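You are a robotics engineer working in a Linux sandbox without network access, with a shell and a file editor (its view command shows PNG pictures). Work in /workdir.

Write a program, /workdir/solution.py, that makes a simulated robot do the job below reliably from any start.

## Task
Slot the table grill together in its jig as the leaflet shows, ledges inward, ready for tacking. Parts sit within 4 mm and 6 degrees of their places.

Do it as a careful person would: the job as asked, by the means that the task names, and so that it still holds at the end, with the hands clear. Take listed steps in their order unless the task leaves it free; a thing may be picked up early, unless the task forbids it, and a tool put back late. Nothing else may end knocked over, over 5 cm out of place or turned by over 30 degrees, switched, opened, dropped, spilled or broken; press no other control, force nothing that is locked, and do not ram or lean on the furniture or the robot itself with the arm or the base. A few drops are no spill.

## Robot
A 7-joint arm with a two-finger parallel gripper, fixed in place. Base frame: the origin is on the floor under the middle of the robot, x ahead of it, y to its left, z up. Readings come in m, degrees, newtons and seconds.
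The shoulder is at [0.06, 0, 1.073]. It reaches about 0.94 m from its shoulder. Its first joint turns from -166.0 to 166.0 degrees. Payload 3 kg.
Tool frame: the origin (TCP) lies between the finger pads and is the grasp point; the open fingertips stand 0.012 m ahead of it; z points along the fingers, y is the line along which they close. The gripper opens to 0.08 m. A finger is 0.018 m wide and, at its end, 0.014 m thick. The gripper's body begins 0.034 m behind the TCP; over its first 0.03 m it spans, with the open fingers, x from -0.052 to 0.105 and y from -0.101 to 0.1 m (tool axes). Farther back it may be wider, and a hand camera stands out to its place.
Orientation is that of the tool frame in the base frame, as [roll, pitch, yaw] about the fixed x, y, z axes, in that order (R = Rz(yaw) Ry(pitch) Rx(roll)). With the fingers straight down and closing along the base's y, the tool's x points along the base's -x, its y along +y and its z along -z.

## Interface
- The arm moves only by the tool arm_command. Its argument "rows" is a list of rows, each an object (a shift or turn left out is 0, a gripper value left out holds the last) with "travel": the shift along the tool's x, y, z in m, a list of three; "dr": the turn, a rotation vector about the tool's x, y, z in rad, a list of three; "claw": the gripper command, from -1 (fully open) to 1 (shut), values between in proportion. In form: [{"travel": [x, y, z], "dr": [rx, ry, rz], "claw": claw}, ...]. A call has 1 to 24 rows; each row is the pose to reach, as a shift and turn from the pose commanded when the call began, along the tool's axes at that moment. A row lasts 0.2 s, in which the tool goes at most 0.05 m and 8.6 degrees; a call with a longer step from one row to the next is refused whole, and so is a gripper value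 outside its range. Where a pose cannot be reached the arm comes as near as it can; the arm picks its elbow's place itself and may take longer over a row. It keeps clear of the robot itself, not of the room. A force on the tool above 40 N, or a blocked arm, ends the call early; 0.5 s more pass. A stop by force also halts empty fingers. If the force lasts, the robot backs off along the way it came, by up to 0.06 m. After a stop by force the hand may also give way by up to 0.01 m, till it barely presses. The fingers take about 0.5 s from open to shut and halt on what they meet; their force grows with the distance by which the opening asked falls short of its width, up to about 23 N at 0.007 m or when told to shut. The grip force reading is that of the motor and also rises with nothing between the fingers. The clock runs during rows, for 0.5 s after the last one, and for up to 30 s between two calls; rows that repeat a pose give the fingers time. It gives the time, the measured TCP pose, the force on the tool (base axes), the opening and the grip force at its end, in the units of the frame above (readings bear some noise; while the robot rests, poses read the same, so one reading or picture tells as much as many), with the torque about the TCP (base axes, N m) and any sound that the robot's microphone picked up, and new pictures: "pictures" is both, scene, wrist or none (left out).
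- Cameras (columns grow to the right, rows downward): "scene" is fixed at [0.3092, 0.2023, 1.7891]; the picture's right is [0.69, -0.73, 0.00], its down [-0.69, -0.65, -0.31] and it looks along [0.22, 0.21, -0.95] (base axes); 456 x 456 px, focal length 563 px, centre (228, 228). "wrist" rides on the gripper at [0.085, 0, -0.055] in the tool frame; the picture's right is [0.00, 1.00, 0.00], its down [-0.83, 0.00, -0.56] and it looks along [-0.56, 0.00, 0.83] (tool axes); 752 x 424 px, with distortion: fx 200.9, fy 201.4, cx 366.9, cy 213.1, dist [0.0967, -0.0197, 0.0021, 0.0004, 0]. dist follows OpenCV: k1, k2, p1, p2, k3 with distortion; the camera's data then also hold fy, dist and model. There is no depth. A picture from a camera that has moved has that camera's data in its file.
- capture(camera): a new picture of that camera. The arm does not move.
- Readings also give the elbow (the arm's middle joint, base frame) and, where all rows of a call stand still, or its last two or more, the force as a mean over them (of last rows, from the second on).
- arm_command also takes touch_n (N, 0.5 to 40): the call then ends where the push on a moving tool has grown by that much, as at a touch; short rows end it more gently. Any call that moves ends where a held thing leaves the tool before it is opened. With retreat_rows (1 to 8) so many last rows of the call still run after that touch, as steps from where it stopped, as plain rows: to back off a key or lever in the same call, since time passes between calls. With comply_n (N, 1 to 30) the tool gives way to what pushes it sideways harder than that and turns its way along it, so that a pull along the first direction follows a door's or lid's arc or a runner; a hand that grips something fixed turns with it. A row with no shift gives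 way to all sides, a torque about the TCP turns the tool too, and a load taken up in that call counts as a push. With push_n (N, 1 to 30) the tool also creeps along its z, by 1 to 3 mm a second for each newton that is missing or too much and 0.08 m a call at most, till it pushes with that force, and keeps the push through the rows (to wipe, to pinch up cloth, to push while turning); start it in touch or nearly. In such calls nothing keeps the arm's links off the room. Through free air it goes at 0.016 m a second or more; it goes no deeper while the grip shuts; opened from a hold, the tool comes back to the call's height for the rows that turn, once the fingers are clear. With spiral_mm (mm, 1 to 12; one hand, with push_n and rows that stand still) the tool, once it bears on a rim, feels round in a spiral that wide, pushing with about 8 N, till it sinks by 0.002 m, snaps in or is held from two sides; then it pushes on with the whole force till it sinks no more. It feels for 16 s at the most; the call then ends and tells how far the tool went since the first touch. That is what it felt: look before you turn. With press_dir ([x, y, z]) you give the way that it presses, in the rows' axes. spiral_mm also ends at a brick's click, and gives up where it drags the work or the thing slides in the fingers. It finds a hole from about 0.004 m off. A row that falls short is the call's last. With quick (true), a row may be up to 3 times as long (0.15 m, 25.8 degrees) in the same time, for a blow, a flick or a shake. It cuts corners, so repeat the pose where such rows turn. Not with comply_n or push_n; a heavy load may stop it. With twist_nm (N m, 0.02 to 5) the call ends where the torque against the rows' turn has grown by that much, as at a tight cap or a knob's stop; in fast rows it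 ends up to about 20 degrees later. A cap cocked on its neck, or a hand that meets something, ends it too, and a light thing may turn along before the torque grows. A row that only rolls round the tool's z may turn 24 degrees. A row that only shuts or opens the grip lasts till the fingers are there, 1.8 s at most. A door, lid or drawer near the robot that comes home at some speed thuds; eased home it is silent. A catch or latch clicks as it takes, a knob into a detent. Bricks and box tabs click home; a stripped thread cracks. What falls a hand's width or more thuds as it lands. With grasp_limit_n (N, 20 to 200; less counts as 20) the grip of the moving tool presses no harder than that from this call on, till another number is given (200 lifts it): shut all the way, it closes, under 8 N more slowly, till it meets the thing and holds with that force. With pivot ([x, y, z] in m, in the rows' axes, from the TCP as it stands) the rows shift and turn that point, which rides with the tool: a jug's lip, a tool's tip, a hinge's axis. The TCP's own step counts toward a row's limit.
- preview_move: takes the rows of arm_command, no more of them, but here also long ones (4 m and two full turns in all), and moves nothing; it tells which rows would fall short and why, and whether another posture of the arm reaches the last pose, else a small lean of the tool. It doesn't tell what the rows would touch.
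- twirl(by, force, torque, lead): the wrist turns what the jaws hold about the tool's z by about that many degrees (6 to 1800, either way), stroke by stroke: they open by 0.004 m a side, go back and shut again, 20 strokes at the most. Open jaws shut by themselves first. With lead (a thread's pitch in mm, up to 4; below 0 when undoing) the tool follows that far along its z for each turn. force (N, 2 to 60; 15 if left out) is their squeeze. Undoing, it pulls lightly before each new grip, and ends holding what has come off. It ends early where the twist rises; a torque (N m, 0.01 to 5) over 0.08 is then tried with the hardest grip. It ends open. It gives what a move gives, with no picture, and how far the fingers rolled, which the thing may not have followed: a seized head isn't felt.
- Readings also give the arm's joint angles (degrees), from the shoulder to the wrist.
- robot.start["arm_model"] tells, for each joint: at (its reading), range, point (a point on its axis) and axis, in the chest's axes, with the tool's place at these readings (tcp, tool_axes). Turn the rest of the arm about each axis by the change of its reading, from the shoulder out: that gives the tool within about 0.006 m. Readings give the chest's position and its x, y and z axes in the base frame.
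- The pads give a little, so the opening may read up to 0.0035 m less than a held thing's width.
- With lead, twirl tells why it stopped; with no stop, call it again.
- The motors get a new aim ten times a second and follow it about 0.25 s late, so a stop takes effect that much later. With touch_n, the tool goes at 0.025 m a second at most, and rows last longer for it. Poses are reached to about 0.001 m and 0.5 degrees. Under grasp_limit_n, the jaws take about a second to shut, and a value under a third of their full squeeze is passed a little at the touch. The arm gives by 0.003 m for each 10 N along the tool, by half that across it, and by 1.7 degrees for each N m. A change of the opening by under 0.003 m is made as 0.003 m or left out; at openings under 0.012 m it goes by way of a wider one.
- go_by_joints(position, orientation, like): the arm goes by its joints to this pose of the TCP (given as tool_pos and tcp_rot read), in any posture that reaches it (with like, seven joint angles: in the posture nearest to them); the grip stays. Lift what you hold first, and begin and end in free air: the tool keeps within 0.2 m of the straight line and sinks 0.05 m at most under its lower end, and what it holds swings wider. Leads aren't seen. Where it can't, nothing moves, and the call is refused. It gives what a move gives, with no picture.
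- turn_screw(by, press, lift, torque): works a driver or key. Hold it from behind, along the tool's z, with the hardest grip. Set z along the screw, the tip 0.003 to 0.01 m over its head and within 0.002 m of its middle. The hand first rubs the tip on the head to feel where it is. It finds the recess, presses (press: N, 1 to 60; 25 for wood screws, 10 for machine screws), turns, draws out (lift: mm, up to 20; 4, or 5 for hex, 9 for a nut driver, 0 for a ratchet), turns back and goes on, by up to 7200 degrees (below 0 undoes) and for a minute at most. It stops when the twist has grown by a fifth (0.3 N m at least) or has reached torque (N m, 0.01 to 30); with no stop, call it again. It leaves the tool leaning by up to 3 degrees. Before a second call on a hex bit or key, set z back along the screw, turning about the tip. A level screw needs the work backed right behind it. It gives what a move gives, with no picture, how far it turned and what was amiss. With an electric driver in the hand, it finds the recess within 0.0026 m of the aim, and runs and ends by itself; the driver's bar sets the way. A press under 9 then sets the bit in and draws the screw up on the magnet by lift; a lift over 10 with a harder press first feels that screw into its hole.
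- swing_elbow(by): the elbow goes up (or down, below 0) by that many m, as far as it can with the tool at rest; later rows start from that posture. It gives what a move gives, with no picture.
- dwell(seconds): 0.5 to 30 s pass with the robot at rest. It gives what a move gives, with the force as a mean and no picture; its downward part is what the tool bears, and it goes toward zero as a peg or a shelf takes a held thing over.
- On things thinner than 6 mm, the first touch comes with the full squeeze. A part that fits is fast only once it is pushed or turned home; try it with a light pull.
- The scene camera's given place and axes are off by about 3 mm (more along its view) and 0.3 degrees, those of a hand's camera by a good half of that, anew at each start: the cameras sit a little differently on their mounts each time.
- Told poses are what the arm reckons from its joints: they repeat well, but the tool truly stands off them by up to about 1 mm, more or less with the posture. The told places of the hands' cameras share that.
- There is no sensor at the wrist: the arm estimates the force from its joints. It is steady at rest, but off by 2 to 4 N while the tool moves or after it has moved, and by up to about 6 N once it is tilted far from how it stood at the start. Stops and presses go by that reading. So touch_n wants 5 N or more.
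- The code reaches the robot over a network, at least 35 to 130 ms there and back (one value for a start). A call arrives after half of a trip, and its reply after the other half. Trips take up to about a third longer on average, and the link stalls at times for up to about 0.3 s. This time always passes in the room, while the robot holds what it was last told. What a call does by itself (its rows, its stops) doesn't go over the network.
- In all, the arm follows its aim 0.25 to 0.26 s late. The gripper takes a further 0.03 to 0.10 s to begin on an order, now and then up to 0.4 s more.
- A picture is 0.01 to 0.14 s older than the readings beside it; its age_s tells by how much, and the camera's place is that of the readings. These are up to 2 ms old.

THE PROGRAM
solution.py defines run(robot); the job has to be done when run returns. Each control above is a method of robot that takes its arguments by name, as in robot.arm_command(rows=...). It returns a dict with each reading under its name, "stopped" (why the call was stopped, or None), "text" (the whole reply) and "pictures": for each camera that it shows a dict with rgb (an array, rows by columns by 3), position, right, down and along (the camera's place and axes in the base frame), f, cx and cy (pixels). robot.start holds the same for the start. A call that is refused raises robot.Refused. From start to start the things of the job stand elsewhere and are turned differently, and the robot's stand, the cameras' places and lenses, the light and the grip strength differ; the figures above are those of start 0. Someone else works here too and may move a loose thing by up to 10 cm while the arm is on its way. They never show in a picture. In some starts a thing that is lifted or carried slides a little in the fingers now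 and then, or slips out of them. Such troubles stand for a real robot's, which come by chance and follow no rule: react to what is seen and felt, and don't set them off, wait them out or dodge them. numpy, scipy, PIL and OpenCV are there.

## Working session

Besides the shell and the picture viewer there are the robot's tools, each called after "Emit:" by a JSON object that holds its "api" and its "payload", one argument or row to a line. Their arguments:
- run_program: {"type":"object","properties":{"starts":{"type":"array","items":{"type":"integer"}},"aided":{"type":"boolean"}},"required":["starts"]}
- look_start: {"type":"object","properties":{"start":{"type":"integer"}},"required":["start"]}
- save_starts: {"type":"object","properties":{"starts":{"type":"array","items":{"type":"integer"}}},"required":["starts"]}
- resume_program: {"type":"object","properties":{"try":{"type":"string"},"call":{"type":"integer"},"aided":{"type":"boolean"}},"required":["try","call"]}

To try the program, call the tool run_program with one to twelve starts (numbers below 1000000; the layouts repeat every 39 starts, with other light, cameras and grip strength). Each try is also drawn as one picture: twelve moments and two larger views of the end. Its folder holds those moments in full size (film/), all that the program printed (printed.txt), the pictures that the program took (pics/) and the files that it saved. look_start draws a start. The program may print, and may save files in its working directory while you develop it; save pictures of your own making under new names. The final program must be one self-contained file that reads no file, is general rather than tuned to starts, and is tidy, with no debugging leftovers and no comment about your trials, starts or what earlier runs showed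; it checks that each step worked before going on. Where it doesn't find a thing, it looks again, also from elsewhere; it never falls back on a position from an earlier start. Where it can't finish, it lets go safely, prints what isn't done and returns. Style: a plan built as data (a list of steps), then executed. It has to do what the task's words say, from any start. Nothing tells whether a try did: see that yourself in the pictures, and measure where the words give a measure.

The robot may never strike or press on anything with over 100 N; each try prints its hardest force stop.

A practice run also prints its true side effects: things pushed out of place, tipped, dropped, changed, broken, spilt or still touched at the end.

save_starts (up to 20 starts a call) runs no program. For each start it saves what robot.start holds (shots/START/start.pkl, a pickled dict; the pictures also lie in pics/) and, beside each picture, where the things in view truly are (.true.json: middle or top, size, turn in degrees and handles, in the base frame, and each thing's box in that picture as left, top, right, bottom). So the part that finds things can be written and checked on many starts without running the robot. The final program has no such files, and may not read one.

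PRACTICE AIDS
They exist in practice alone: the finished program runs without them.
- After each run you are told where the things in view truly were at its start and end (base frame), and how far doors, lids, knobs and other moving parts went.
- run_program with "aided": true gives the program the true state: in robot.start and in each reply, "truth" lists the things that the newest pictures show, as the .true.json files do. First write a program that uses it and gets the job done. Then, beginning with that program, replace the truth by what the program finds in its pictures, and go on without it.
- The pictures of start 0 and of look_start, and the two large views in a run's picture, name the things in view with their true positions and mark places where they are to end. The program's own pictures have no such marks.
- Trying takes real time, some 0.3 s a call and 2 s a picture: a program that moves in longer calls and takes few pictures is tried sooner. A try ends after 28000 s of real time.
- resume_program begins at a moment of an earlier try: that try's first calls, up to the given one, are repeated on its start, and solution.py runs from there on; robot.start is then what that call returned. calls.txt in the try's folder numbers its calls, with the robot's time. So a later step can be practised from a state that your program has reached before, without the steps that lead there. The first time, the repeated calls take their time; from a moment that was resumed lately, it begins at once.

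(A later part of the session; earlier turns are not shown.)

Emit:
{"api": "run_program", "payload": {
  "starts": [7,8,10,11,12,22,24,28],
  "aided": true
}}

```text
start 7: the program ran to its end; ended at 833 s after 315 calls; force stops 0; side effects: none; picture: runs/018_start7/film.png
truly, at the start (base frame, m): end plate middle [0.322, 0.604, 0.798], turned 45.0 degrees; side plate middle [0.26, 0.666, 0.778], turned 45.0 degrees; grill handle middle [0.288, 0.427, 0.752], turned 135.0 degrees; end plate middle [0.353, 0.573, 0.798], turned 45.0 degrees; side plate middle [0.291, 0.636, 0.778], turned 45.0 degrees; grill handle middle [0.441, 0.279, 0.752], turned -170.0 degrees; charcoal plate middle [0.684, 0.349, 0.754], turned 45.0 degrees; grill rod middle [0.75, 0.229, 0.745], turned -146.0 degrees; grill rod middle [0.6, 0.153, 0.748], turned 117.0 degrees; grill rod middle [0.592, 0.436, 0.753], turned 15.0 degrees; grill rod middle [0.497, 0.473, 0.753], turned 55.0 degrees; grill rod middle [0.704, 0.11, 0.745], turned -135.0 degrees; short mitred tube middle [0.663, 0.094, 0.75], turned 45.0 degrees; leaflet middle [0.725, 0.644, 0.873], turned -52.0 degrees; long mitred tube middle [0.786, 0.218, 0.75], turned 45.0 degrees
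truly, at the end (base frame, m): end plate middle [0.433, 0.523, 0.8], turned -135.0 degrees; side plate middle [0.442, 0.428, 0.82], turned 135.0 degrees; grill handle middle [0.288, 0.427, 0.752], turned 135.0 degrees; end plate middle [0.537, 0.418, 0.8], turned 45.0 degrees; side plate middle [0.527, 0.513, 0.82], turned 135.0 degrees; grill handle middle [0.441, 0.279, 0.752], turned -170.0 degrees; charcoal plate middle [0.484, 0.47, 0.807], turned -45.0 degrees; grill rod middle [0.465, 0.49, 0.849], turned 45.0 degrees; grill rod middle [0.485, 0.471, 0.849], turned -135.0 degrees; grill rod middle [0.505, 0.451, 0.849], turned 45.0 degrees; grill rod middle [0.525, 0.431, 0.849], turned 45.0 degrees; grill rod middle [0.704, 0.11, 0.745], turned -135.0 degrees; locating peg middle [0.79, 0.061, 0.772], turned -46.0 degrees; locating peg middle [0.824, 0.095, 0.772], turned -45.0 degrees; locating peg middle [0.755, 0.027, 0.772], turned -45.0 degrees; locating peg middle [0.857, 0.129, 0.772], turned -45.0 degrees
fit rod 4: the fingers met something on the way to the rod
fit rod 5: the fingers met something on the way to the rod
fit rod 5: the fingers met something on the way to the rod
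fit rod 5: the fingers met something on the way to the rod
fit rod 5: the fingers met something on the way to the rod
fit rod 5: the fingers met something on the way to the rod
fit rod 5: the fingers met something on the way to the rod
fit rod 5: the fingers met something on the way to the rod
fit rod 5: the fingers met something on the way to the rod
fit rod 5: the fingers met something on the way to the rod
Not done: fit rod 5, fit the right handle, fit the left handle, check the grill
time 832.8 cpu 316 views 78 calls 314

start 8: the program ran to its end; ended at 718 s after 323 calls; force stops 0; side effects: none; picture: runs/018_start8/film.png
truly, at the start (base frame, m): end plate middle [0.705, 0.099, 0.798], turned 0.0 degrees; side plate middle [0.705, 0.187, 0.778], turned 0.0 degrees; grill handle middle [0.568, -0.057, 0.752], turned 162.0 degrees; end plate middle [0.705, 0.056, 0.798], turned 0.0 degrees; side plate middle [0.705, 0.144, 0.778], turned 0.0 degrees; grill handle middle [0.541, 0.07, 0.752], turned 127.0 degrees; charcoal plate middle [0.828, -0.369, 0.754], turned -87.0 degrees; grill rod middle [0.729, -0.374, 0.745], turned -95.0 degrees; grill rod middle [0.883, -0.137, 0.745], turned -51.0 degrees; grill rod middle [0.6, -0.345, 0.76], turned 0.0 degrees; grill rod middle [0.534, -0.172, 0.745], turned 49.0 degrees; grill rod middle [0.715, -0.201, 0.753], turned 53.0 degrees; top tool cabinet drawer middle [0.15, 0.441, 0.872], slid to 0.0 (shut 0.0, open 0.375)
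truly, at the end (base frame, m): end plate middle [0.725, -0.036, 0.8], turned -180.0 degrees; side plate middle [0.665, -0.11, 0.82], turned 90.0 degrees; grill handle middle [0.726, -0.215, 0.84], turned -90.0 degrees; end plate middle [0.725, -0.184, 0.8], turned 0.0 degrees; side plate middle [0.785, -0.11, 0.82], turned 90.0 degrees; grill handle middle [0.725, -0.005, 0.84], turned 90.0 degrees; charcoal plate middle [0.726, -0.111, 0.807], turned -90.0 degrees; grill rod middle [0.726, -0.054, 0.849], turned -180.0 degrees; grill rod middle [0.725, -0.166, 0.849], turned 0.0 degrees; grill rod middle [0.725, -0.11, 0.849], turned 0.0 degrees; grill rod middle [0.726, -0.082, 0.849], turned 0.0 degrees; grill rod middle [0.727, -0.138, 0.849], turned 0.0 degrees; leaflet middle [1.028, -0.132, 0.873], turned -88.0 degrees
truly, parts that move: top tool cabinet drawer slides from 0 (shut) to 375 (open) mm: 0 at the start, 0 to 0 on the way, 0 at the end
fit the charcoal plate: the fingers met something on the way to the charcoal plate
fit the charcoal plate: the fingers met something on the way to the charcoal plate
The grill is slotted together.
time 718.4 cpu 195 views 80 calls 322

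start 10: the program ran to its end; ended at 1504 s after 638 calls; force stops 0; side effects: none; picture: runs/018_start10/film.png
truly, at the start (base frame, m): end plate middle [0.322, 0.604, 0.798], turned 45.0 degrees; side plate middle [0.26, 0.666, 0.778], turned 45.0 degrees; grill handle middle [0.227, 0.495, 0.752], turned 133.0 degrees; end plate middle [0.353, 0.573, 0.798], turned 45.0 degrees; side plate middle [0.291, 0.636, 0.778], turned 45.0 degrees; grill handle middle [0.378, 0.317, 0.752], turned -46.0 degrees; charcoal plate middle [0.69, 0.353, 0.754], turned 145.0 degrees; grill rod middle [0.517, 0.511, 0.756], turned -84.0 degrees; grill rod middle [0.534, 0.244, 0.76], turned 45.0 degrees; grill rod middle [0.405, 0.437, 0.758], turned 163.0 degrees; grill rod middle [0.639, 0.099, 0.745], turned 48.0 degrees; grill rod middle [0.629, 0.143, 0.745], turned 45.0 degrees; short mitred tube middle [0.651, 0.084, 0.75], turned 46.0 degrees; short mitred tube middle [0.699, 0.057, 0.75], turned 45.0 degrees; locating peg middle [0.721, -0.007, 0.772], turned -45.0 degrees; locating peg middle [0.755, 0.027, 0.772], turned -45.0 degrees
truly, at the end (base frame, m): end plate middle [0.432, 0.523, 0.8], turned -135.0 degrees; side plate middle [0.442, 0.428, 0.82], turned 135.0 degrees; grill handle middle [0.558, 0.396, 0.84], turned -45.0 degrees; end plate middle [0.537, 0.418, 0.8], turned 45.0 degrees; side plate middle [0.527, 0.513, 0.82], turned 135.0 degrees; grill handle middle [0.41, 0.544, 0.84], turned 135.0 degrees; charcoal plate middle [0.484, 0.47, 0.807], turned -45.0 degrees; grill rod middle [0.525, 0.431, 0.849], turned -135.0 degrees; grill rod middle [0.505, 0.451, 0.849], turned 45.0 degrees; grill rod middle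 [0.485, 0.471, 0.849], turned 45.0 degrees; grill rod middle [0.444, 0.509, 0.849], turned 45.0 degrees; grill rod middle [0.464, 0.49, 0.849], turned 45.0 degrees; leaflet middle [0.782, 0.595, 0.873], turned -43.0 degrees; long mitred tube middle [0.786, 0.218, 0.75], turned 45.0 degrees; short mitred tube middle [0.651, 0.084, 0.75], turned 46.0 degrees; long mitred tube middle [0.823, 0.181, 0.75], turned 45.0 degrees
fit the far side plate: the part slipped out of the fingers
fit the charcoal plate: the fingers missed the charcoal plate
fit rod 5: the part slipped out of the fingers
fit rod 5: the fingers met something on the way to the rod
fit the left handle: the part slipped out of the fingers
fit rod 2: the rod is not where it was
fit rod 2: no rod was found
fit rod 2: no rod was found
fit rod 2: no rod was found
fit rod 2: no rod was found
fit rod 2: no rod was found
fit rod 2: no rod was found
fit rod 2: no rod was found
Not done: fit rod 2, fit rod 3, fit rod 4, fit rod 5
time 1503.8 cpu 590 views 233 calls 637

start 11: the program ran to its end; ended at 590 s after 280 calls; force stops 1, the hardest at 40 N; side effects: none; picture: runs/018_start11/film.png
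truly, at the start (base frame, m): end plate middle [0.287, 0.568, 0.798], turned 45.0 degrees; side plate middle [0.225, 0.631, 0.778], turned 45.0 degrees; grill handle middle [0.186, 0.442, 0.752], turned 108.0 degrees; end plate middle [0.318, 0.538, 0.798], turned 45.0 degrees; side plate middle [0.255, 0.6, 0.778], turned 45.0 degrees; grill handle middle [0.371, 0.248, 0.752], turned 25.0 degrees; charcoal plate middle [0.69, 0.267, 0.754], turned -142.0 degrees; grill rod middle [0.272, 0.347, 0.745], turned 83.0 degrees; grill rod middle [0.499, 0.209, 0.76], turned 45.0 degrees; grill rod middle [0.513, 0.404, 0.753], turned 174.0 degrees; grill rod middle [0.549, 0.148, 0.76], turned 45.0 degrees; grill rod middle [0.583, 0.124, 0.76], turned 45.0 degrees; short mitred tube middle [0.627, 0.059, 0.75], turned 45.0 degrees; short mitred tube middle [0.664, 0.022, 0.75], turned 45.0 degrees; locating peg middle [0.72, -0.008, 0.772], turned -45.0 degrees
truly, at the end (base frame, m): end plate middle [0.397, 0.487, 0.8], turned -135.0 degrees; side plate middle [0.407, 0.393, 0.82], turned 135.0 degrees; grill handle middle [0.375, 0.509, 0.84], turned 135.0 degrees; end plate middle [0.501, 0.382, 0.8], turned 45.0 degrees; side plate middle [0.492, 0.477, 0.82], turned 135.0 degrees; grill handle middle [0.523, 0.361, 0.84], turned -45.0 degrees; charcoal plate middle [0.449, 0.434, 0.807], turned -45.0 degrees; grill rod middle [0.41, 0.475, 0.849], turned 45.0 degrees; grill rod middle [0.49, 0.395, 0.849], turned 45.0 degrees; grill rod middle [0.47, 0.415, 0.849], turned 45.0 degrees; grill rod middle [0.43, 0.455, 0.849], turned 45.0 degrees; grill rod middle [0.45, 0.435, 0.849], turned 45.0 degrees; leaflet middle [0.647, 0.68, 0.873], turned -43.0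 degrees; long mitred tube middle [0.751, 0.182, 0.75], turned 45.0 degrees; short mitred tube middle [0.627, 0.059, 0.75], turned 45.0 degrees
fit the charcoal plate: the fingers missed the charcoal plate
The grill is slotted together.
time 589.7 cpu 157 views 74 calls 279

start 12: the simulator could not run this start; take another

start 22: the program ran to its end; ended at 844 s after 293 calls; force stops 0; side effects: none; picture: runs/018_start22/film.png
truly, at the start (base frame, m): end plate middle [0.322, 0.675, 0.798], turned 45.0 degrees; side plate middle [0.26, 0.737, 0.778], turned 45.0 degrees; grill handle middle [0.315, 0.47, 0.752], turned 131.0 degrees; end plate middle [0.353, 0.644, 0.798], turned 45.0 degrees; side plate middle [0.291, 0.706, 0.778], turned 45.0 degrees; grill handle middle [0.227, 0.566, 0.752], turned 141.0 degrees; charcoal plate middle [0.728, 0.411, 0.754], turned -32.0 degrees; grill rod middle [0.532, 0.527, 0.753], turned -76.0 degrees; grill rod middle [0.586, 0.635, 0.749], turned -81.0 degrees; grill rod middle [0.42, 0.393, 0.745], turned 143.0 degrees; grill rod middle [0.59, 0.258, 0.76], turned 45.0 degrees; grill rod middle [0.664, 0.245, 0.745], turned 52.0 degrees
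truly, at the end (base frame, m): end plate middle [0.432, 0.593, 0.8], turned -135.0 degrees; side plate middle [0.442, 0.498, 0.82], turned 135.0 degrees; grill handle middle [0.315, 0.47, 0.752], turned 131.0 degrees; end plate middle [0.536, 0.488, 0.8], turned 45.0 degrees; side plate middle [0.527, 0.583, 0.82], turned 135.0 degrees; grill handle middle [0.227, 0.566, 0.752], turned 141.0 degrees; charcoal plate middle [0.484, 0.541, 0.807], turned 135.0 degrees; grill rod middle [0.505, 0.521, 0.849], turned 45.0 degrees; grill rod middle [0.524, 0.501, 0.849], turned -135.0 degrees; grill rod middle [0.446, 0.581, 0.849], turned 45.0 degrees; grill rod middle [0.485, 0.541, 0.849], turned -135.0 degrees; grill rod middle [0.465, 0.561, 0.849], turned 45.0 degrees; leaflet middle [0.724, 0.731, 0.873], turned -45.0 degrees
fit the right handle: there is no room to grasp the handle
fit the right handle: there is no room to grasp the handle
fit the right handle: there is no room to grasp the handle
fit the right handle: there is no room to grasp the handle
fit the right handle: there is no room to grasp the handle
fit the right handle: there is no room to grasp the handle
fit the right handle: there is no room to grasp the handle
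fit the right handle: there is no room to grasp the handle
fit the right handle: there is no room to grasp the handle
Not done: fit the right handle, fit the left handle, check the grill
time 843.6 cpu 441 views 80 calls 292

start 24: the program ran to its end; ended at 675 s after 294 calls; force stops 0; side effects: none; picture: runs/018_start24/film.png
truly, at the start (base frame, m): end plate middle [0.252, 0.604, 0.798], turned 45.0 degrees; side plate middle [0.19, 0.666, 0.778], turned 45.0 degrees; grill handle middle [0.227, 0.427, 0.752], turned 115.0 degrees; end plate middle [0.282, 0.573, 0.798], turned 45.0 degrees; side plate middle [0.22, 0.636, 0.778], turned 45.0 degrees; grill handle middle [0.312, 0.331, 0.752], turned -115.0 degrees; charcoal plate middle [0.636, 0.305, 0.754], turned 135.0 degrees; grill rod middle [0.606, 0.078, 0.745], turned 47.0 degrees; grill rod middle [0.389, 0.185, 0.745], turned -45.0 degrees; grill rod middle [0.47, 0.43, 0.753], turned -18.0 degrees; grill rod middle [0.52, 0.187, 0.76], turned 45.0 degrees; grill rod middle [0.548, 0.159, 0.76], turned 45.0 degrees
truly, at the end (base frame, m): end plate middle [0.363, 0.521, 0.8], turned -135.0 degrees; side plate middle [0.19, 0.666, 0.778], turned 45.0 degrees; grill handle middle [0.24, 0.382, 0.752], turned -135.0 degrees; end plate middle [0.465, 0.419, 0.8], turned 45.0 degrees; side plate middle [0.256, 0.6, 0.778], turned 45.0 degrees; grill handle middle [0.312, 0.331, 0.752], turned -115.0 degrees; charcoal plate middle [0.636, 0.305, 0.754], turned 135.0 degrees; grill rod middle [0.606, 0.078, 0.745], turned 47.0 degrees; grill rod middle [0.389, 0.185, 0.745], turned -45.0 degrees; grill rod middle [0.492, 0.216, 0.76], turned -135.0 degrees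; grill rod middle [0.52, 0.187, 0.76], turned 45.0 degrees; grill rod middle [0.548, 0.159, 0.76], turned 45.0 degrees; leaflet middle [0.579, 0.639, 0.873], turned -49.0 degrees
fit the right end plate: the part slipped out of the fingers
fit the far side plate: the part slipped out of the fingers
Not done: fit the far side plate, fit the near side plate, fit the charcoal plate, fit rod 1, fit rod 2, fit rod 3, fit rod 4, fit rod 5, fit the right handle, fit the left handle, check the grill
time 674.5 cpu 324 views 85 calls 293

start 28: the program ran to its end; ended at 447 s after 194 calls; force stops 0; side effects: none; picture: runs/018_start28/film.png
truly, at the start (base frame, m): end plate middle [0.655, 0.099, 0.798], turned 0.0 degrees; side plate middle [0.655, 0.187, 0.778], turned 0.0 degrees; grill handle middle [0.496, -0.01, 0.752], turned 77.0 degrees; end plate middle [0.655, 0.056, 0.798], turned 0.0 degrees; side plate middle [0.655, 0.144, 0.778], turned 0.0 degrees; grill handle middle [0.524, -0.112, 0.752], turned -167.0 degrees; charcoal plate middle [0.761, -0.308, 0.754], turned -160.0 degrees; grill rod middle [0.561, -0.242, 0.745], turned -74.0 degrees; grill rod middle [0.787, -0.043, 0.745], turned 97.0 degrees; grill rod middle [0.533, -0.472, 0.745], turned 165.0 degrees; grill rod middle [0.508, -0.343, 0.759], turned -177.0 degrees; grill rod middle [0.55, -0.425, 0.76], turned 0.0 degrees
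truly, at the end (base frame, m): end plate middle [0.675, -0.035, 0.801], turned -180.0 degrees; side plate middle [0.615, -0.109, 0.821], turned 90.0 degrees; grill handle middle [0.49, -0.03, 0.752], turned -180.0 degrees; end plate middle [0.675, -0.183, 0.8], turned 0.0 degrees; side plate middle [0.735, -0.109, 0.821], turned 90.0 degrees; grill handle middle [0.524, -0.112, 0.752], turned -167.0 degrees; charcoal plate middle [0.676, -0.107, 0.786], turned -90.0 degrees; grill rod middle [0.561, -0.242, 0.745], turned -74.0 degrees; grill rod middle [0.533, -0.472, 0.745], turned 165.0 degrees; grill rod middle [0.508, -0.343, 0.759], turned -177.0 degrees; grill rod middle [0.55, -0.425, 0.76], turned 0.0 degrees; leaflet middle [0.918, 0.013, 0.873], turned -86.0 degrees; long mitred tube middle [0.686, -0.505, 0.75], turned 0.0 degrees
fit the charcoal plate: the charcoal plate is not where it was
fit the charcoal plate: there is no room to grasp the charcoal plate
fit the charcoal plate: there is no room to grasp the charcoal plate
fit the charcoal plate: there is no room to grasp the charcoal plate
fit the charcoal plate: there is no room to grasp the charcoal plate
fit the charcoal plate: there is no room to grasp the charcoal plate
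fit the charcoal plate: there is no room to grasp the charcoal plate
fit the charcoal plate: there is no room to grasp the charcoal plate
Not done: fit the charcoal plate, fit rod 1, fit rod 2, fit rod 3, fit rod 4, fit rod 5, fit the right handle, fit the left handle
time 447.5 cpu 241 views 65 calls 193
```

```bash
cd /workdir && ls && wc -l src/* && ls runs | tail -20 && cat dev/L.sh && cat dev/build.sh && cat dev/t_log.py
```

```text
__pycache__
dev
pics
runs
shots
solution.py
src
src_v1
start0
v
  281 src/10_geometry.py
  226 src/20_views.py
  346 src/30_find.py
  175 src/35_volume.py
  155 src/40_arm.py
  106 src/50_grasps.py
  554 src/60_job.py
 1843 total
015_start4
015_start5
016_start4
016_start5
017_start10
017_start11
017_start12
017_start13
017_start6
017_start7
017_start8
017_start9
018_start10
018_start11
018_start12
018_start22
018_start24
018_start28
018_start7
018_start8
#!/bin/bash
# L.sh start pattern [lines] [all]: the log of the newest run of a start from the first line that matches
d=$(ls -d /workdir/runs/*_start$1 | tail -1); [ -d /workdir/runs/$1 ] && d=/workdir/runs/$1
if [ -n "$4" ]; then awk "/$2/&&!f{f=1} f" $d/log.txt | cut -c1-190 | head -${3:-40}
else awk "/$2/&&!f{f=1} f" $d/log.txt | grep -v '  \. \|feel_to\|plan_grasp\|line_up\| -> True  $\|> None  cpu\| release$\| hover \| check \| locate [A-Z]\| take \| lower ' | cut -c1-190 | head -${3:-40}; fi
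#!/bin/bash
# build.sh [tail.py]: solution.py from src parts (+ optional development tail)
cd /workdir; cat src/*.py > dev/prog.py
cat dev/prog.py $1 > solution.py
python -m py_compile solution.py && wc -l solution.py


# ======== development tail
import pickle,time,functools,traceback
np.set_printoptions(suppress=True,precision=1,linewidth=190)
LOG=[]; VIEWS=[]; STACK=[]; STATE={}
def pack(v):
    return dict(png=cv2.imencode('.png',v.rgb)[1],camera=v.camera,tool=v.tool,gap=v.gap,pic=dict(f=v.focal[0],fy=v.focal[1],cx=v.centre[0],cy=v.centre[1],dist=v.distortion))
SHAPES=dict(JIG=JIG,END=END,SIDE=SIDE,CHARCOAL=CHARCOAL,ROD=ROD,HANDLE=HANDLE,ROD_RACK=ROD_RACK,PLATE_RACK=PLATE_RACK)
def sname(sh): return next(k for k,v in SHAPES.items() if v is sh)
def fp(T): return '('+' '.join(f'{v:.1f}' for v in T[:3,3])+' | '+' '.join(f'{v:.1f}' for v in Rotation.from_matrix(T[:3,:3]).as_euler('ZYX',degrees=True))+')'
def ft(T): return 'tool'+fp(T@DOWN)
def fmt(a):
    if isinstance(a,Thing): return f'{sname(a.shape)}{fp(a.pose)}s{a.score:.2f}'
    if isinstance(a,Grasp): return f'G{fp(a.pose@DOWN)} o{a.opening} c{a.cost:.1f}'
    if isinstance(a,np.ndarray) and a.shape==(4,4): return fp(a)
    if isinstance(a,(list,tuple)): return '['+', '.join(fmt(x) for x in a)+']'
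    if isinstance(a,View): return f'v{getattr(a,"n","?")}'
    if isinstance(a,(float,np.floating)): return f'{a:.2f}'
    if isinstance(a,Room): return 'room'
    return str(a)
def log(*a):
    job=STATE.get('job'); LOG.append(f"{job.arm.reading['t'] if job else 0:6.1f} c{STATE.get('calls',0):<4d}"+' '*len(STACK)+' '.join(str(x) for x in a))
def things_of(job):
    f=lambda L:[(sname(t.shape),t.pose.copy(),t.score) for t in L]
    return dict(fixtures=f(job.fixtures),loose=f(job.loose),fitted=[(job.places.index(p),t.pose.copy()) for p,t in job.fitted.items()],held=f([job.held]) if job.held else None)
def wrap(cls,name,enter=True,after=None):
    if not hasattr(cls,name): return
    old=getattr(cls,name)
    @functools.wraps(old)
    def new(self,*a,**k):
        if enter: log(name,*map(fmt,a),*(f'{x}={fmt(y)}' for x,y in k.items()))
        STACK.append(name); t0=time.process_time()
        try: r=old(self,*a,**k)
        except Exception as e:
            STACK.pop(); log(name,'!!',type(e).__name__,e); raise
        STACK.pop(); dt=time.process_time()-t0
        if r is not None or after or dt>3: log(name,*([] if enter else map(fmt,a)),'->',fmt(r),after(self,*a) if after else '',f'cpu {dt:.0f}' if dt>3 else '')
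        return r
    setattr(cls,name,new)
_init=Job.__init__
def init(self,*a,**k): _init(self,*a,**k); STATE['job']=self
Job.__init__=init
_look=Arm.look
def look(self,*a,**k):
    v=_look(self,*a,**k); v.n=len(VIEWS); job=STATE['job']
    VIEWS.append(dict(pack(v),stack=list(STACK),t=self.reading['t'],truth=self.reading.get('truth'),frame=self.frame.copy(),mount=self.mount.copy(),clutter=job.clutter,first_clutter=job.first_clutter,lost=[(sname(t.shape),t.pose) for t in job.lost],**things_of(job)))
    log('look',v.n,ft(v.tool),f'gap {v.gap:.1f}'); return v
Arm.look=look
_cmd=Arm.command
def cmd(self,rows,**o):
    _cmd(self,rows,**o); STATE['calls']=STATE.get('calls',0)+1; r=self.reading
    if r['stopped'] or 'sound' in r['text'] or 'heard' in r['text']: log('   STOP',(r['stopped'] or '').replace('the force on the tool changed by as much as was asked','touch').split(';')[0],ft(self.tool),'F',r['wrist_force'],f'gap {self.gap:.1f}',[l for l in r['text'].split('\n') if 'sound' in l or 'heard' in l])
    elif STATE.get('verbose',1) and not o.get('pictures'): log('   .',len(rows),ft(self.tool),'F',r['wrist_force'],f"gap {self.gap:.1f} {r['grasp_force']}N J",[int(j) for j in r['joint angles']])
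Arm.command=cmd
for n in 'measure_jig survey clear_jig fit take pick put hover lay_aside recover lower mesh_side_plate release check locate feel_to line_up check_grill withdraw rescue push_rod'.split(): wrap(Job,n)
wrap(Job,'take_stock',False,lambda j,v:'\n'+'\n'.join('              '+fmt(t) for t in j.things))
def true_held(j):
    C={'grill rod':(ROD,(0,0,0)),'grill handle':(HANDLE,(24.5,0,12)),'charcoal plate':(CHARCOAL,(0,0,14)),'end plate':(END,(0,6,52.5)),'side plate':(SIDE,(0,0,32.5))}
    for t in j.arm.reading.get('truth') or []:
        if t['name'] in C and C[t['name']][0] is j.held.shape:
            e=apply(inv(j.arm.told),np.array(t['centre'])*1000)-apply(j.held.pose,C[t['name']][1])
            if norm(e)<30: return f"true-seen {e} tilt {t['tilt']}"
    return ''
wrap(Job,'read_grip',False,lambda j,*a:fmt(j.held)+' '+true_held(j))
wrap(Job,'inspect',False,lambda j,p,*a:"OK" if p in j.fitted else "NO")
wrap(Job,'plan_grasp',False) if 0 else None
_strays=strays
def strays(views,shape,*a):
    r=_strays(views,shape,*a); log('strays',sname(shape),a[0],fmt(sorted(r,key=lambda t:-t.score)[:3])); return r
_re=Arm.raise_elbow
def re_(self):
    r=self.reading; _re(self)
    if r is not self.reading: STATE['calls']+=1; log('elbow',r['joint angles'],'->',self.reading['joint angles'],self.reading['stopped'],ft(self.tool),'lag',round(self.lag,1))
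Arm.raise_elbow=re_
for st in PLAN:
    if hasattr(Job,st.action.__name__): st.action=getattr(Job,st.action.__name__)
_run=run
def run(robot):
    t0=time.process_time()
    try: _run(robot)
    except Exception: print(traceback.format_exc()[-700:])
    job=STATE['job']; print('time',job.arm.reading['t'],'cpu',round(time.process_time()-t0),'views',len(VIEWS),'calls',STATE.get('calls'))
    open('log.txt','w').write('\n'.join(LOG))
    pickle.dump(dict(views=VIEWS,frame=job.arm.frame,mount=job.arm.mount,clutter=job.clutter,bench=job.bench),open('views.pkl','wb'))
```

```bash
cd /workdir && cat src/10_geometry.py src/20_views.py
```

```text
"""Slot a table grill together in its jig.

Lengths are in mm, angles in degrees, poses are 4 x 4 matrices. The bench frame has its origin on
the bench under the middle of the jig, x away from the robot, y to the left and z up.
"""
import itertools
from collections import Counter
from collections.abc import Callable
from contextlib import suppress
from dataclasses import dataclass
from functools import cache, cached_property

import cv2
import numpy as np
from numpy.linalg import inv, norm
from scipy import ndimage
from scipy.spatial import cKDTree
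from scipy.spatial.transform import Rotation


class Trouble(Exception):
    """A step did not go as planned."""


# ---------------------------------------------------------------- geometry

def placed(at, axes):
    T = np.eye(4)
    T[:3, :3], T[:3, 3] = axes, at
    return T


def pose(at=(0, 0, 0), yaw=0, pitch=0, roll=0):
    return placed(at, Rotation.from_euler('ZYX', [yaw, pitch, roll], degrees=True).as_matrix())


def nudge(step):
    """The pose for a shift and a rotation vector."""
    return placed(step[:3], Rotation.from_rotvec(np.radians(step[3:])).as_matrix())


def offset(A, B):
    """Shift and rotation vector from A to B, in the axes of A."""
    T = inv(A) @ B
    return np.r_[T[:3, 3], np.degrees(Rotation.from_matrix(T[:3, :3]).as_rotvec())]


def apply(T, points):
    return np.asarray(points, float) @ T[:3, :3].T + T[:3, 3]


def shifted(T, x=0, y=0, z=0):
    return pose((x, y, z)) @ T


def heading(v):
    return np.degrees(np.arctan2(v[1], v[0]))


def unit(v):
    return v / np.maximum(norm(v, axis=-1, keepdims=True), 1e-12)


def span(half, step):
    count = int(round(half / step))
    return np.arange(-count, count + 1) * step


def lattice(x=(0,), y=(0,), z=(0,), rx=(0,), ry=(0,), rz=(0,)):
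    return np.array(list(itertools.product(x, y, z, rx, ry, rz)), float)


DOWN = np.diag([-1., 1., -1., 1.])


def hand(at, yaw=0, pitch=0, roll=0):
    """A tool pose with the fingers down, leant about the tool's own axes."""
    return pose(at, yaw) @ DOWN @ pose(pitch=pitch, roll=roll)


def lifted(flat, plane, level):
    """Points of a plane ('yz', 'xz' or 'xy') at a level along the third axis."""
    return np.insert(np.array(flat, float), ('yz', 'xz', 'xy').index(plane), level, 1)


def triangulate(polygon):
    def area(a, b, c):
        (ax, ay), (bx, by), (cx, cy) = polygon[a], polygon[b], polygon[c]
        return (bx - ax) * (cy - ay) - (by - ay) * (cx - ax)

    left, triangles = list(range(len(polygon))), []
    while len(left) > 2:
        for a, b, c in zip(left[-1:] + left, left, left[1:] + left[:1]):
            if area(a, b, c) > 0 and all(min(area(a, b, m), area(b, c, m), area(c, a, m)) < 0
                                         for m in left if m not in (a, b, c)):
                break
        triangles.append([a, b, c])
        left.remove(b)
    return triangles


class Shape:
    """A solid of prisms and cylinders: edges to match in pictures, faces that hide and collide."""

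    def __init__(self, creases=False):
        self.edges, self.faces, self.cylinders, self.creases = [], [], [], creases

    def prism(self, polygon, plane, limits, sharp=True):
        """Each edge is kept as its two ends and the normals of the two faces that meet in it."""
        polygon = np.array(polygon, float)
        if cv2.contourArea(polygon.astype(np.float32), True) < 0:
            polygon = polygon[::-1]
        low, high = (lifted(polygon, plane, level) for level in sorted(limits))
        walls = lifted(unit(polygon - np.roll(polygon, 1, 0))[:, ::-1] * (1, -1), plane, 0)
        top = unit(high[0] - low[0])
        for i in range(len(polygon)):
            self.faces += [(low[i - 1], low[i], high[i]), (low[i - 1], high[i], high[i - 1])]
            if sharp:
                self.edges += [(low[i - 1], low[i], walls[i], -top), (high[i - 1], high[i], walls[i], top),
                               (low[i - 1], high[i - 1], walls[i - 1], walls[i])]
        for corners in triangulate(polygon):
            self.faces += [low[corners], high[corners]]
        return self

    def box(self, x, y, z, sharp=True):
        return self.prism([(x[0], y[0]), (x[1], y[0]), (x[1], y[1]), (x[0], y[1])], 'xy', z, sharp)

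    def ring(self, centre, radius, plane, level, facing=1):
        """A round edge on a face that looks along the plane's axis (facing 1) or against it (-1)."""
        turn = np.linspace(0, 2 * np.pi, 13)
        spokes = np.c_[np.cos(turn), np.sin(turn)]
        points, walls = lifted(centre + 1.02 * abs(radius) * spokes, plane, level), lifted(spokes, plane, 0)
        top = lifted([(0, 0)], plane, facing)[0]
        self.edges += [(points[i], points[i + 1], (walls[i] + walls[i + 1]) * radius, top) for i in range(12)]
        return self

    def cylinder(self, centre, radius, plane, limits):
        turn = np.arange(12) * np.pi / 6
        self.prism(centre + 0.97 * radius * np.c_[np.cos(turn), np.sin(turn)], plane, limits, False)
        self.cylinders.append((*(lifted([centre], plane, level)[0] for level in limits), radius))
        return self

    @cached_property
    def edge_table(self):
        return np.array(self.edges)

    def lines(self, eye):
        """The outlines as they are seen from the eye, and the creases if they show on this shape."""
        edges = self.edge_table
        facing = (np.sum((eye - edges[:, :1]) * edges[:, 2:], 2) > 0).sum(1)
        lines = list(edges[(facing == 1) | (facing == 2) & self.creases, :2])
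        for a, b, radius in self.cylinders:
            axis = unit(b - a)
            away = eye - a - (eye - a) @ axis * axis
            cos = min(radius / norm(away), 1)
            for side in (1, -1):
                out = radius * (cos * unit(away) + side * np.sqrt(1 - cos ** 2) * np.cross(axis, unit(away)))
                lines.append((a + out, b + out))
        return np.array(lines)

    @cached_property
    def mesh(self):
        return np.array(self.faces)

    @cached_property
    def cloud(self):
        """Points spread over the surface, at most a few mm apart."""
        points = []
        for face in self.mesh:
            count = int(norm(face - np.roll(face, 1, 0), axis=1).max() / 2.5) + 2
            a, b = np.triu_indices(count)
            points.append(np.c_[a, b - a, count - 1 - b] / (count - 1) @ face)
        points = np.vstack(points)
        points = points[np.argsort(-norm(points - points.mean(0), axis=1))]
        return points[np.unique(np.round(points / 2.5), axis=0, return_index=True)[1]]

    @cached_property
    def middle(self):
        return self.cloud.mean(0)


@dataclass(eq=False)
class Thing:
    shape: Shape
    pose: np.ndarray
    score: float = 0.

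    @property
    def at(self):
        return self.pose[:3, 3]

    @property
    def mesh(self):
        return apply(self.pose, self.shape.mesh)

    @property
    def cloud(self):
        return apply(self.pose, self.shape.cloud)


# ---------------------------------------------------------------- the drawings

SLITS = (-68.5, -25.5, 25.5, 68.5)


def mirrored(half):
    return half + [(-x, z) for x, z in half[::-1]]


def draw_jig():
    shape = Shape().box((-95, 95), (-115, 115), (0, 8))
    for x, y in itertools.product((1, -1), (80, -80)):
        for side in (1, -1):
            jaw = [(14, 8), (1.75, 8), (1.75, 19), (3.75, 22), (14, 22)]
            shape.prism([(y + side * a, z) for a, z in jaw], 'yz', (x * 52.4, x * 78.4))
        stop = [(87.9, 8), (78.4, 8), (78.4, 19), (80.4, 22), (87.9, 22)]
        shape.prism([(x * a, z) for a, z in stop], 'xz', (y - 14, y + 14))
        shape.box((x * 77, x * 89), (y / 2 - 6, y / 2 + 6), (8, 14), False)
    return shape


def draw_end_plate():
    half = [(30, 28), (46, 0), (75.5, 0), (78, 2.5), (78, 105), (63.8, 105), (61.8, 102), (61.8, 70),
            (58.2, 70), (58.2, 102), (56.2, 105), (17, 105), (15.5, 103.5), (15.5, 95)]
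    return Shape(creases=True).prism(mirrored(half), 'xz', (-1.5, 1.5)).box((-35, 35), (1.5, 13.5), (42, 45))


def draw_side_plate():
    half = [(76.2, 0), (78.2, 3), (78.2, 30), (81.8, 30), (81.8, 3), (83.8, 0), (96, 0), (100, 4), (100, 65)]
    notch = [(6.4, 65), (5.4, 63), (5.4, 56)]
    half += [(at + x, z) for at in (56, 28) for x, z in mirrored(notch)] + notch
    return Shape(creases=True).prism(mirrored(half), 'xz', (-1.5, 1.5))


def draw_charcoal_plate():
    shape = Shape().box((-76.3, 76.3), (-56.3, 56.3), (0, 3))
    for x, y in itertools.product(span(59.1, 19.7), (-39.6, -19.8, 19.8, 39.6)):
        shape.ring((x, y), -4.2, 'xy', 3)
    return shape.prism(mirrored([(28, 3), (23, 28)]), 'xz', (-2, 2))


def draw_rod():
    shape = Shape().cylinder((0, 0), 5, 'yz', (-75, 75))
    return shape.ring((0, 0), 4.6, 'yz', -75, -1).ring((0, 0), 4.6, 'yz', 75)


def draw_handle():
    shape = Shape(creases=True).prism(mirrored([(1.75, 14), (1.75, 2), (3.25, 0), (6, 0), (6, 24)]), 'xz', (-15, 15))
    shape.cylinder((44, 11), 11, 'xz', (-35, 35))
    for side in (1, -1):
        shape.cylinder((side * 10, 12), 2.5, 'yz', (6, 33)).ring((44, 11), 10, 'xz', side * 35, side)
    return shape


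def draw_plate_rack():
    slit = [(-3.6, 28), (-1.9, 25), (-1.9, 6), (1.9, 6), (1.9, 25), (3.6, 28)]
    rail = [(-82.5, 0), (-82.5, 28)] + [(at + y, z) for at in SLITS for y, z in slit] + [(82.5, 28), (82.5, 0)]
    shape = Shape(creases=True).prism(rail, 'yz', (50, 70)).prism(rail, 'yz', (-70, -50))
    return shape.box((-50, 50), (-56, -42), (0, 5)).box((-50, 50), (42, 56), (0, 5))


def draw_rod_rack():
    notches = [(at + y, z) for at in span(80, 40) for y, z in ((-6.5, 20), (-6.5, 15), (6.5, 15), (6.5, 20))]
    rail = [(-91.5, 0), (-91.5, 20)] + notches + [(91.5, 20), (91.5, 0)]
    return Shape().prism(rail, 'yz', (49, 61)).prism(rail, 'yz', (-61, -49)).box((-49, 49), (-10, 10), (0, 8))


def draw_fingers(gap):
    shape = Shape()
    finger = [(-1, 13), (16, 13), (17, -8), (32, -24), (34, -40), (10, -40), (7, -12), (-1, -12)]
    for side in (1, -1):
        shape.prism([(side * (gap / 2 + y), z) for y, z in finger], 'yz', (-11, 11), False)
    return shape


JIG, PLATE_RACK, ROD_RACK = draw_jig(), draw_plate_rack(), draw_rod_rack()
END, SIDE, CHARCOAL = draw_end_plate(), draw_side_plate(), draw_charcoal_plate()
ROD, HANDLE = draw_rod(), draw_handle()
FIXTURES, PLATES = (JIG, PLATE_RACK, ROD_RACK), (END, SIDE)


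# ---------------------------------------------------------------- pictures

MOUNT = pose((85, 0, -55.3), pitch=-34.21) @ pose(yaw=90)
CLEAR_ROWS = 398


def camera_axes(picture):
    return Rotation.from_matrix(np.array([picture[k] for k in ('right', 'down', 'along')]).T).as_matrix()


def hidden(points, eye, mesh):
    """Which points lie behind a face of the mesh."""
    rays, corners = points - eye, mesh - eye
    walls = np.cross(corners, np.roll(corners, -1, 1))
    volume = np.sum(walls[:, 0] * corners[:, 2], 1)
    a, b, c = (rays @ (walls[:, k] * np.sign(volume)[:, None]).T for k in range(3))
    nearer = (a + b + c) * (1 - 0.6 / norm(rays, axis=1))[:, None] > abs(volume) + 1e-9
    return ((a >= 0) & (b >= 0) & (c >= 0) & nearer).any(1)


class View:
    """A picture with its camera's pose, and the fingers that stand in it."""

    def __init__(self, picture, camera, tool=None, gap=80):
        self.rgb, self.camera, self.tool, self.gap = picture['rgb'], camera, tool, gap
        self.focal = np.array([picture['f'], picture.get('fy', picture['f'])])
        self.centre = np.array([picture['cx'], picture['cy']])
        self.distortion = np.array(picture.get('dist', np.zeros(5)), float)

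    @property
    def eye(self):
        return self.camera[:3, 3]

    @cached_property
    def colour(self):
        return self.rgb.astype(np.float32)

    @cached_property
    def rays(self):
        """The direction of each pixel, in the camera's axes."""
        matrix = np.array([[self.focal[0], 0, self.centre[0]], [0, self.focal[1], self.centre[1]], [0, 0, 1]])
        pixels = np.indices(self.rgb.shape[:2], np.float32)[::-1].reshape(2, -1).T
        flat = cv2.undistortPoints(pixels[:, None], matrix, self.distortion).reshape(*self.rgb.shape[:2], 2)
        return np.insert(flat, 2, 1, 2)

    @cached_property
    def tint(self):
        """Each pixel's colour as a multiple of that of the bench's wood."""
        pixels, inside = self.project(lattice(range(-240, 130, 6), range(-360, 340, 6))[:, :3])
        red, green, blue = samples = self.colour[tuple(np.round(pixels[inside]).astype(int).T[::-1])].T
        wooden = (red > 1.2 * blue) & (green > 0.7 * red) & (green > 1.08 * blue) & (red > 35)
        wooden &= blue < 1.15 * red * np.percentile((blue / (red + 1))[wooden] if wooden.any() else 1, 30)
        return self.colour / np.median(samples.T[wooden] if wooden.any() else [(90, 70, 50)], 0).astype(np.float32)

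    @cached_property
    def bare(self):
        """The pixels that show the bench's wood."""
        red, green, blue = cv2.GaussianBlur(self.tint, None, 0.7).transpose(2, 0, 1) + 0.05
        return ((blue < 1.2 * red) & (green > 0.92 * red)).astype(np.uint8)

    @cached_property
    def fingers(self):
        return Thing(draw_fingers(self.gap), self.tool)

    def project(self, points):
        """Pixels of points, and whether they are in the picture."""
        local = apply(inv(self.camera), points)
        depth = np.maximum(local[..., 2], 0.1)
        x, y = local[..., 0] / depth, local[..., 1] / depth
        k1, k2, p1, p2 = self.distortion[:4]
        r2 = np.minimum(x * x + y * y, 4)
        gain = 1 + k1 * r2 + k2 * r2 * r2
        bent = np.stack([x * gain + 2 * p1 * x * y + p2 * (r2 + 2 * x * x),
                         y * gain + 2 * p2 * x * y + p1 * (r2 + 2 * y * y)], -1)
        pixels = np.clip(bent * self.focal + self.centre, -4000, 4000)
        inside = (depth > 10) & (r2 < 3) & (pixels > 5).all(-1)
        return pixels, inside & (pixels < (self.rgb.shape[1] - 6, CLEAR_ROWS)).all(-1)

    def ground(self, rows, columns, height):
        """Where the rays of pixels meet a level plane."""
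        rays = self.rays[rows, columns] @ self.camera[:3, :3].T
        return self.eye + rays * ((height - self.eye[2]) / np.minimum(rays[:, 2:], -1e-3))

    def covered(self, things):
        """The pixels that the fingers or these things fill."""
        mask = np.zeros(self.rgb.shape[:2], np.uint8)
        for thing in (self.fingers, *things):
            corners, inside = self.project(thing.mesh)
            for face in np.round(corners[inside.any(1)]).astype(np.int32):
                cv2.fillConvexPoly(mask, face, 1)
        return cv2.dilate(mask, np.ones((5, 5)))

    def outline(self, thing, others=(), spacing=4):
        """Points and directions along the edges of a thing that this view shows."""
        lines = apply(thing.pose, thing.shape.lines(apply(inv(thing.pose), self.eye)))
        length = norm(np.diff(self.project(lines)[0], axis=1)[:, 0], axis=1)
        counts = np.where(length > 1.2, np.clip(np.round(length / spacing), 1, 80), 0).astype(int)
        lines = np.repeat(lines, counts, 0)
        along = np.concatenate([(np.arange(n) + 0.5) / max(n, 1) for n in counts])[:, None]
        points = lines[:, 0] + along * (lines[:, 1] - lines[:, 0])
        seen = self.project(points)[1]
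        for blocker in (thing, self.fingers, *others):
            seen[seen] = ~hidden(points[seen], self.eye, blocker.mesh)
        return points[seen], unit(lines[seen, 1] - lines[seen, 0])

    def match(self, points, directions, reach):
        """For edge points: the way to the picture's edge, its weight, and the pixels per mm moved."""
        pixels = self.project(points)[0]
        along = unit(self.project(points + 0.1 * directions)[0] - pixels)
        across = along[:, ::-1] * (-1, 1)
        slope = np.sum((self.project(points[:, None] + 0.01 * np.eye(3))[0] - pixels[:, None])
                       * across[:, None], -1) / 0.01
        steps = span(np.ceil(reach) + 2, 0.5)
        line = pixels[:, None] + steps[:, None] * across[:, None]
        profile = sum(cv2.remap(self.colour, (line + k * along[:, None]).astype(np.float32), None, cv2.INTER_CUBIC)
                      for k in (-1, 0, 1)) / 3
        change = norm(profile[:, 2:] - profile[:, :-2], axis=2) * 4.6 / np.sqrt(profile.mean((1, 2)) + 10)[:, None]
        before, here, after = change[:, :-2], change[:, 1:-1], change[:, 2:]
        strength = np.where((here >= before) & (here > after) & (here > 4), here, 0)
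        way = steps[2:-2] + 0.25 * (before - after) / np.minimum(before - 2 * here + after, -1e-6) * (strength > 0)
        best = np.argmax(np.minimum(strength, 40) * np.exp(-0.5 * (way / (0.6 * reach)) ** 2), 1)[:, None]
        way, strength = np.take_along_axis(way, best, 1)[:, 0], np.take_along_axis(strength, best, 1)[:, 0]
        weight = np.minimum(strength / 12, 1) * (abs(way) < reach) / (1 + (way / (0.4 * reach)) ** 2)
        return way, weight, slope

    @cached_property
    def edges(self):
        """For eight directions, how clearly an edge runs that way near each pixel."""
        smooth = cv2.GaussianBlur(16 * np.sqrt(self.colour + 8), None, 0.7)
        dx, dy = cv2.Sobel(smooth, -1, 1, 0) / 4, cv2.Sobel(smooth, -1, 0, 1) / 4
        maps = []
        for turn in np.arange(8) * np.pi / 8:
            across = norm(dy * np.cos(turn) - dx * np.sin(turn), axis=2)
            along = norm(dx * np.cos(turn) + dy * np.sin(turn), axis=2)
            clear = np.clip((across - 1.5 * along - 3) / 25, 0, 1).astype(np.float32)
            maps.append(cv2.GaussianBlur(clear, None, 1.1).astype(np.float16))
        return np.array(maps)


def screw(points, slope, T):
    """Pixels per mm and per degree that the frame T moves, carrying the points."""
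    return np.c_[slope @ T[:3, :3], np.radians(np.cross(points - T[:3, 3], slope) @ T[:3, :3])]


def refine(views, thing, spread, others=(), reaches=(4, 3, 2, 1.5)):
    """Fit a thing's edges to the views; spread says how far each of its six freedoms may be off."""
    stiffness = 1 / np.square(spread, dtype=float)
    T, weights = thing.pose, []
    for reach in reaches:
        normal, pull, weights = np.diag(stiffness), -stiffness * offset(thing.pose, T), [np.zeros(10)]
        for view in views:
            points, directions = view.outline(Thing(thing.shape, T), others)
            if len(points):
                way, weight, slope = view.match(points, directions, reach)
                rows = screw(points, slope, T)
                normal, pull = normal + rows.T @ (rows * weight[:, None]), pull + rows.T @ (weight * way)
                weights.append(weight)
        T = T @ nudge(np.linalg.solve(normal, pull))
    return Thing(thing.shape, T, np.concatenate(weights).mean())


def search(views, thing, steps, others=(), keep=2, pivot=(0, 0, 0)):
    """The few distinct steps about a pivot in the thing that lay its edges best on those of the views."""
    turns = Rotation.from_rotvec(np.radians(steps[:, 3:])).as_matrix().transpose(0, 2, 1)
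    frame, total = thing.pose @ pose(pivot), np.zeros(len(steps))
    for view in views:
        points, directions = view.outline(thing, others)
        some = np.random.default_rng(0).permutation(len(points))[:160]
        local = apply(inv(frame), np.stack([points[some], points[some] + 0.1 * directions[some]]))
        for part in np.array_split(np.arange(len(steps)), len(steps) // 1000 + 1):
            pixels, inside = view.project(apply(frame, local[:, None] @ turns[part] + steps[part, None, :3]))
            run = pixels[1] - pixels[0]
            way = np.round(np.arctan2(run[..., 1], run[..., 0]) * 8 / np.pi).astype(int) % 8
            at = np.round(pixels[0]).astype(int) * inside[0, ..., None]
            total[part] += np.sum(view.edges[way, at[..., 1], at[..., 0]] * inside[0], 1, dtype=float)
    grain = np.array([np.diff(np.unique(axis)).max(initial=0) for axis in steps.T])
    best = []
    for _ in range(keep):
        step = steps[np.argmax(total)]
        best.append(Thing(thing.shape, frame @ nudge(step) @ inv(pose(pivot))))
        total[(abs(steps - step) <= 1.5 * grain).all(1)] = -1
    return best


def search_edge_on(view, thing, steps, pivot):
    """For a held part that shows edge-on: the step that lays its corners best on the marks along it."""
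    points, directions = view.outline(thing, spacing=2)
    marks = apply(inv(thing.pose), points[abs(directions @ thing.pose[:3, 1]) > 0.95])
    marks = marks[abs(marks[:, 1]) < 1.6] * (1, 0, 1)
    marks = marks[np.unique(np.round(marks), axis=0, return_index=True)[1]]
    light = cv2.GaussianBlur(np.log(view.colour + 15), None, 0.7)
    change = cv2.GaussianBlur(np.sqrt(norm(cv2.Sobel(light, -1, 0, 1), axis=2)), None, 0.6, sigmaY=1.2) - 0.45
    turns = Rotation.from_rotvec(np.radians(steps[:, 3:])).as_matrix().transpose(0, 2, 1)
    pixels, inside = view.project(apply(thing.pose, (marks - pivot) @ turns + pivot + steps[:, None, :3]))
    at = np.round(pixels).astype(int) * inside[..., None]
    scores = np.sum(change[at[..., 1], at[..., 0]] * inside, 1) / max(len(marks), 2)
    return steps[np.argmax(scores - abs(steps) @ (0.008, 0, 0.001, 0, 0.008, 0))]


def best_fit(views, guesses, spread, others=(), **options):
    return max((refine(views, guess, spread, others, **options) for guess in guesses), key=lambda t: t.score)


def calibrate(views, jig):
    """The jig's pose and the hand camera's pose on the tool that agree with all views."""
    stiffness = 1 / np.square(np.r_[50, 50, 20, 0.02, 0.02, 10, 3, 3, 3, 0.3, 0.3, 0.3, [0.35] * 3 * len(views)])
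    state = np.zeros(len(stiffness))
    for reach in (7, 6, 5, 4, 3, 2, 1.5, 1.5):
        normal, pull, scores = np.diag(stiffness), -stiffness * state, []
        T = jig @ nudge(state[:6])
        for i, view in enumerate(views):
            own = slice(12 + 3 * i, 15 + 3 * i)
            view.camera = shifted(view.tool, *state[own]) @ MOUNT @ nudge(state[6:12])
            points, directions = view.outline(Thing(JIG, T))
            if not len(points):
                raise Trouble('the jig is not in view')
            way, weight, slope = view.match(points, directions, reach)
            rows = np.zeros((len(way), len(state)))
            rows[:, :6], rows[:, 6:12] = screw(points, slope, T), -screw(points, slope, view.camera)
            rows[:, own] = -slope
            normal, pull = normal + rows.T @ (rows * weight[:, None]), pull + rows.T @ (weight * way)
            scores.append(weight.mean())
        state += np.linalg.solve(normal, pull)
    return Thing(JIG, jig @ nudge(state[:6]), np.median(scores)), MOUNT @ nudge(state[6:12])
```

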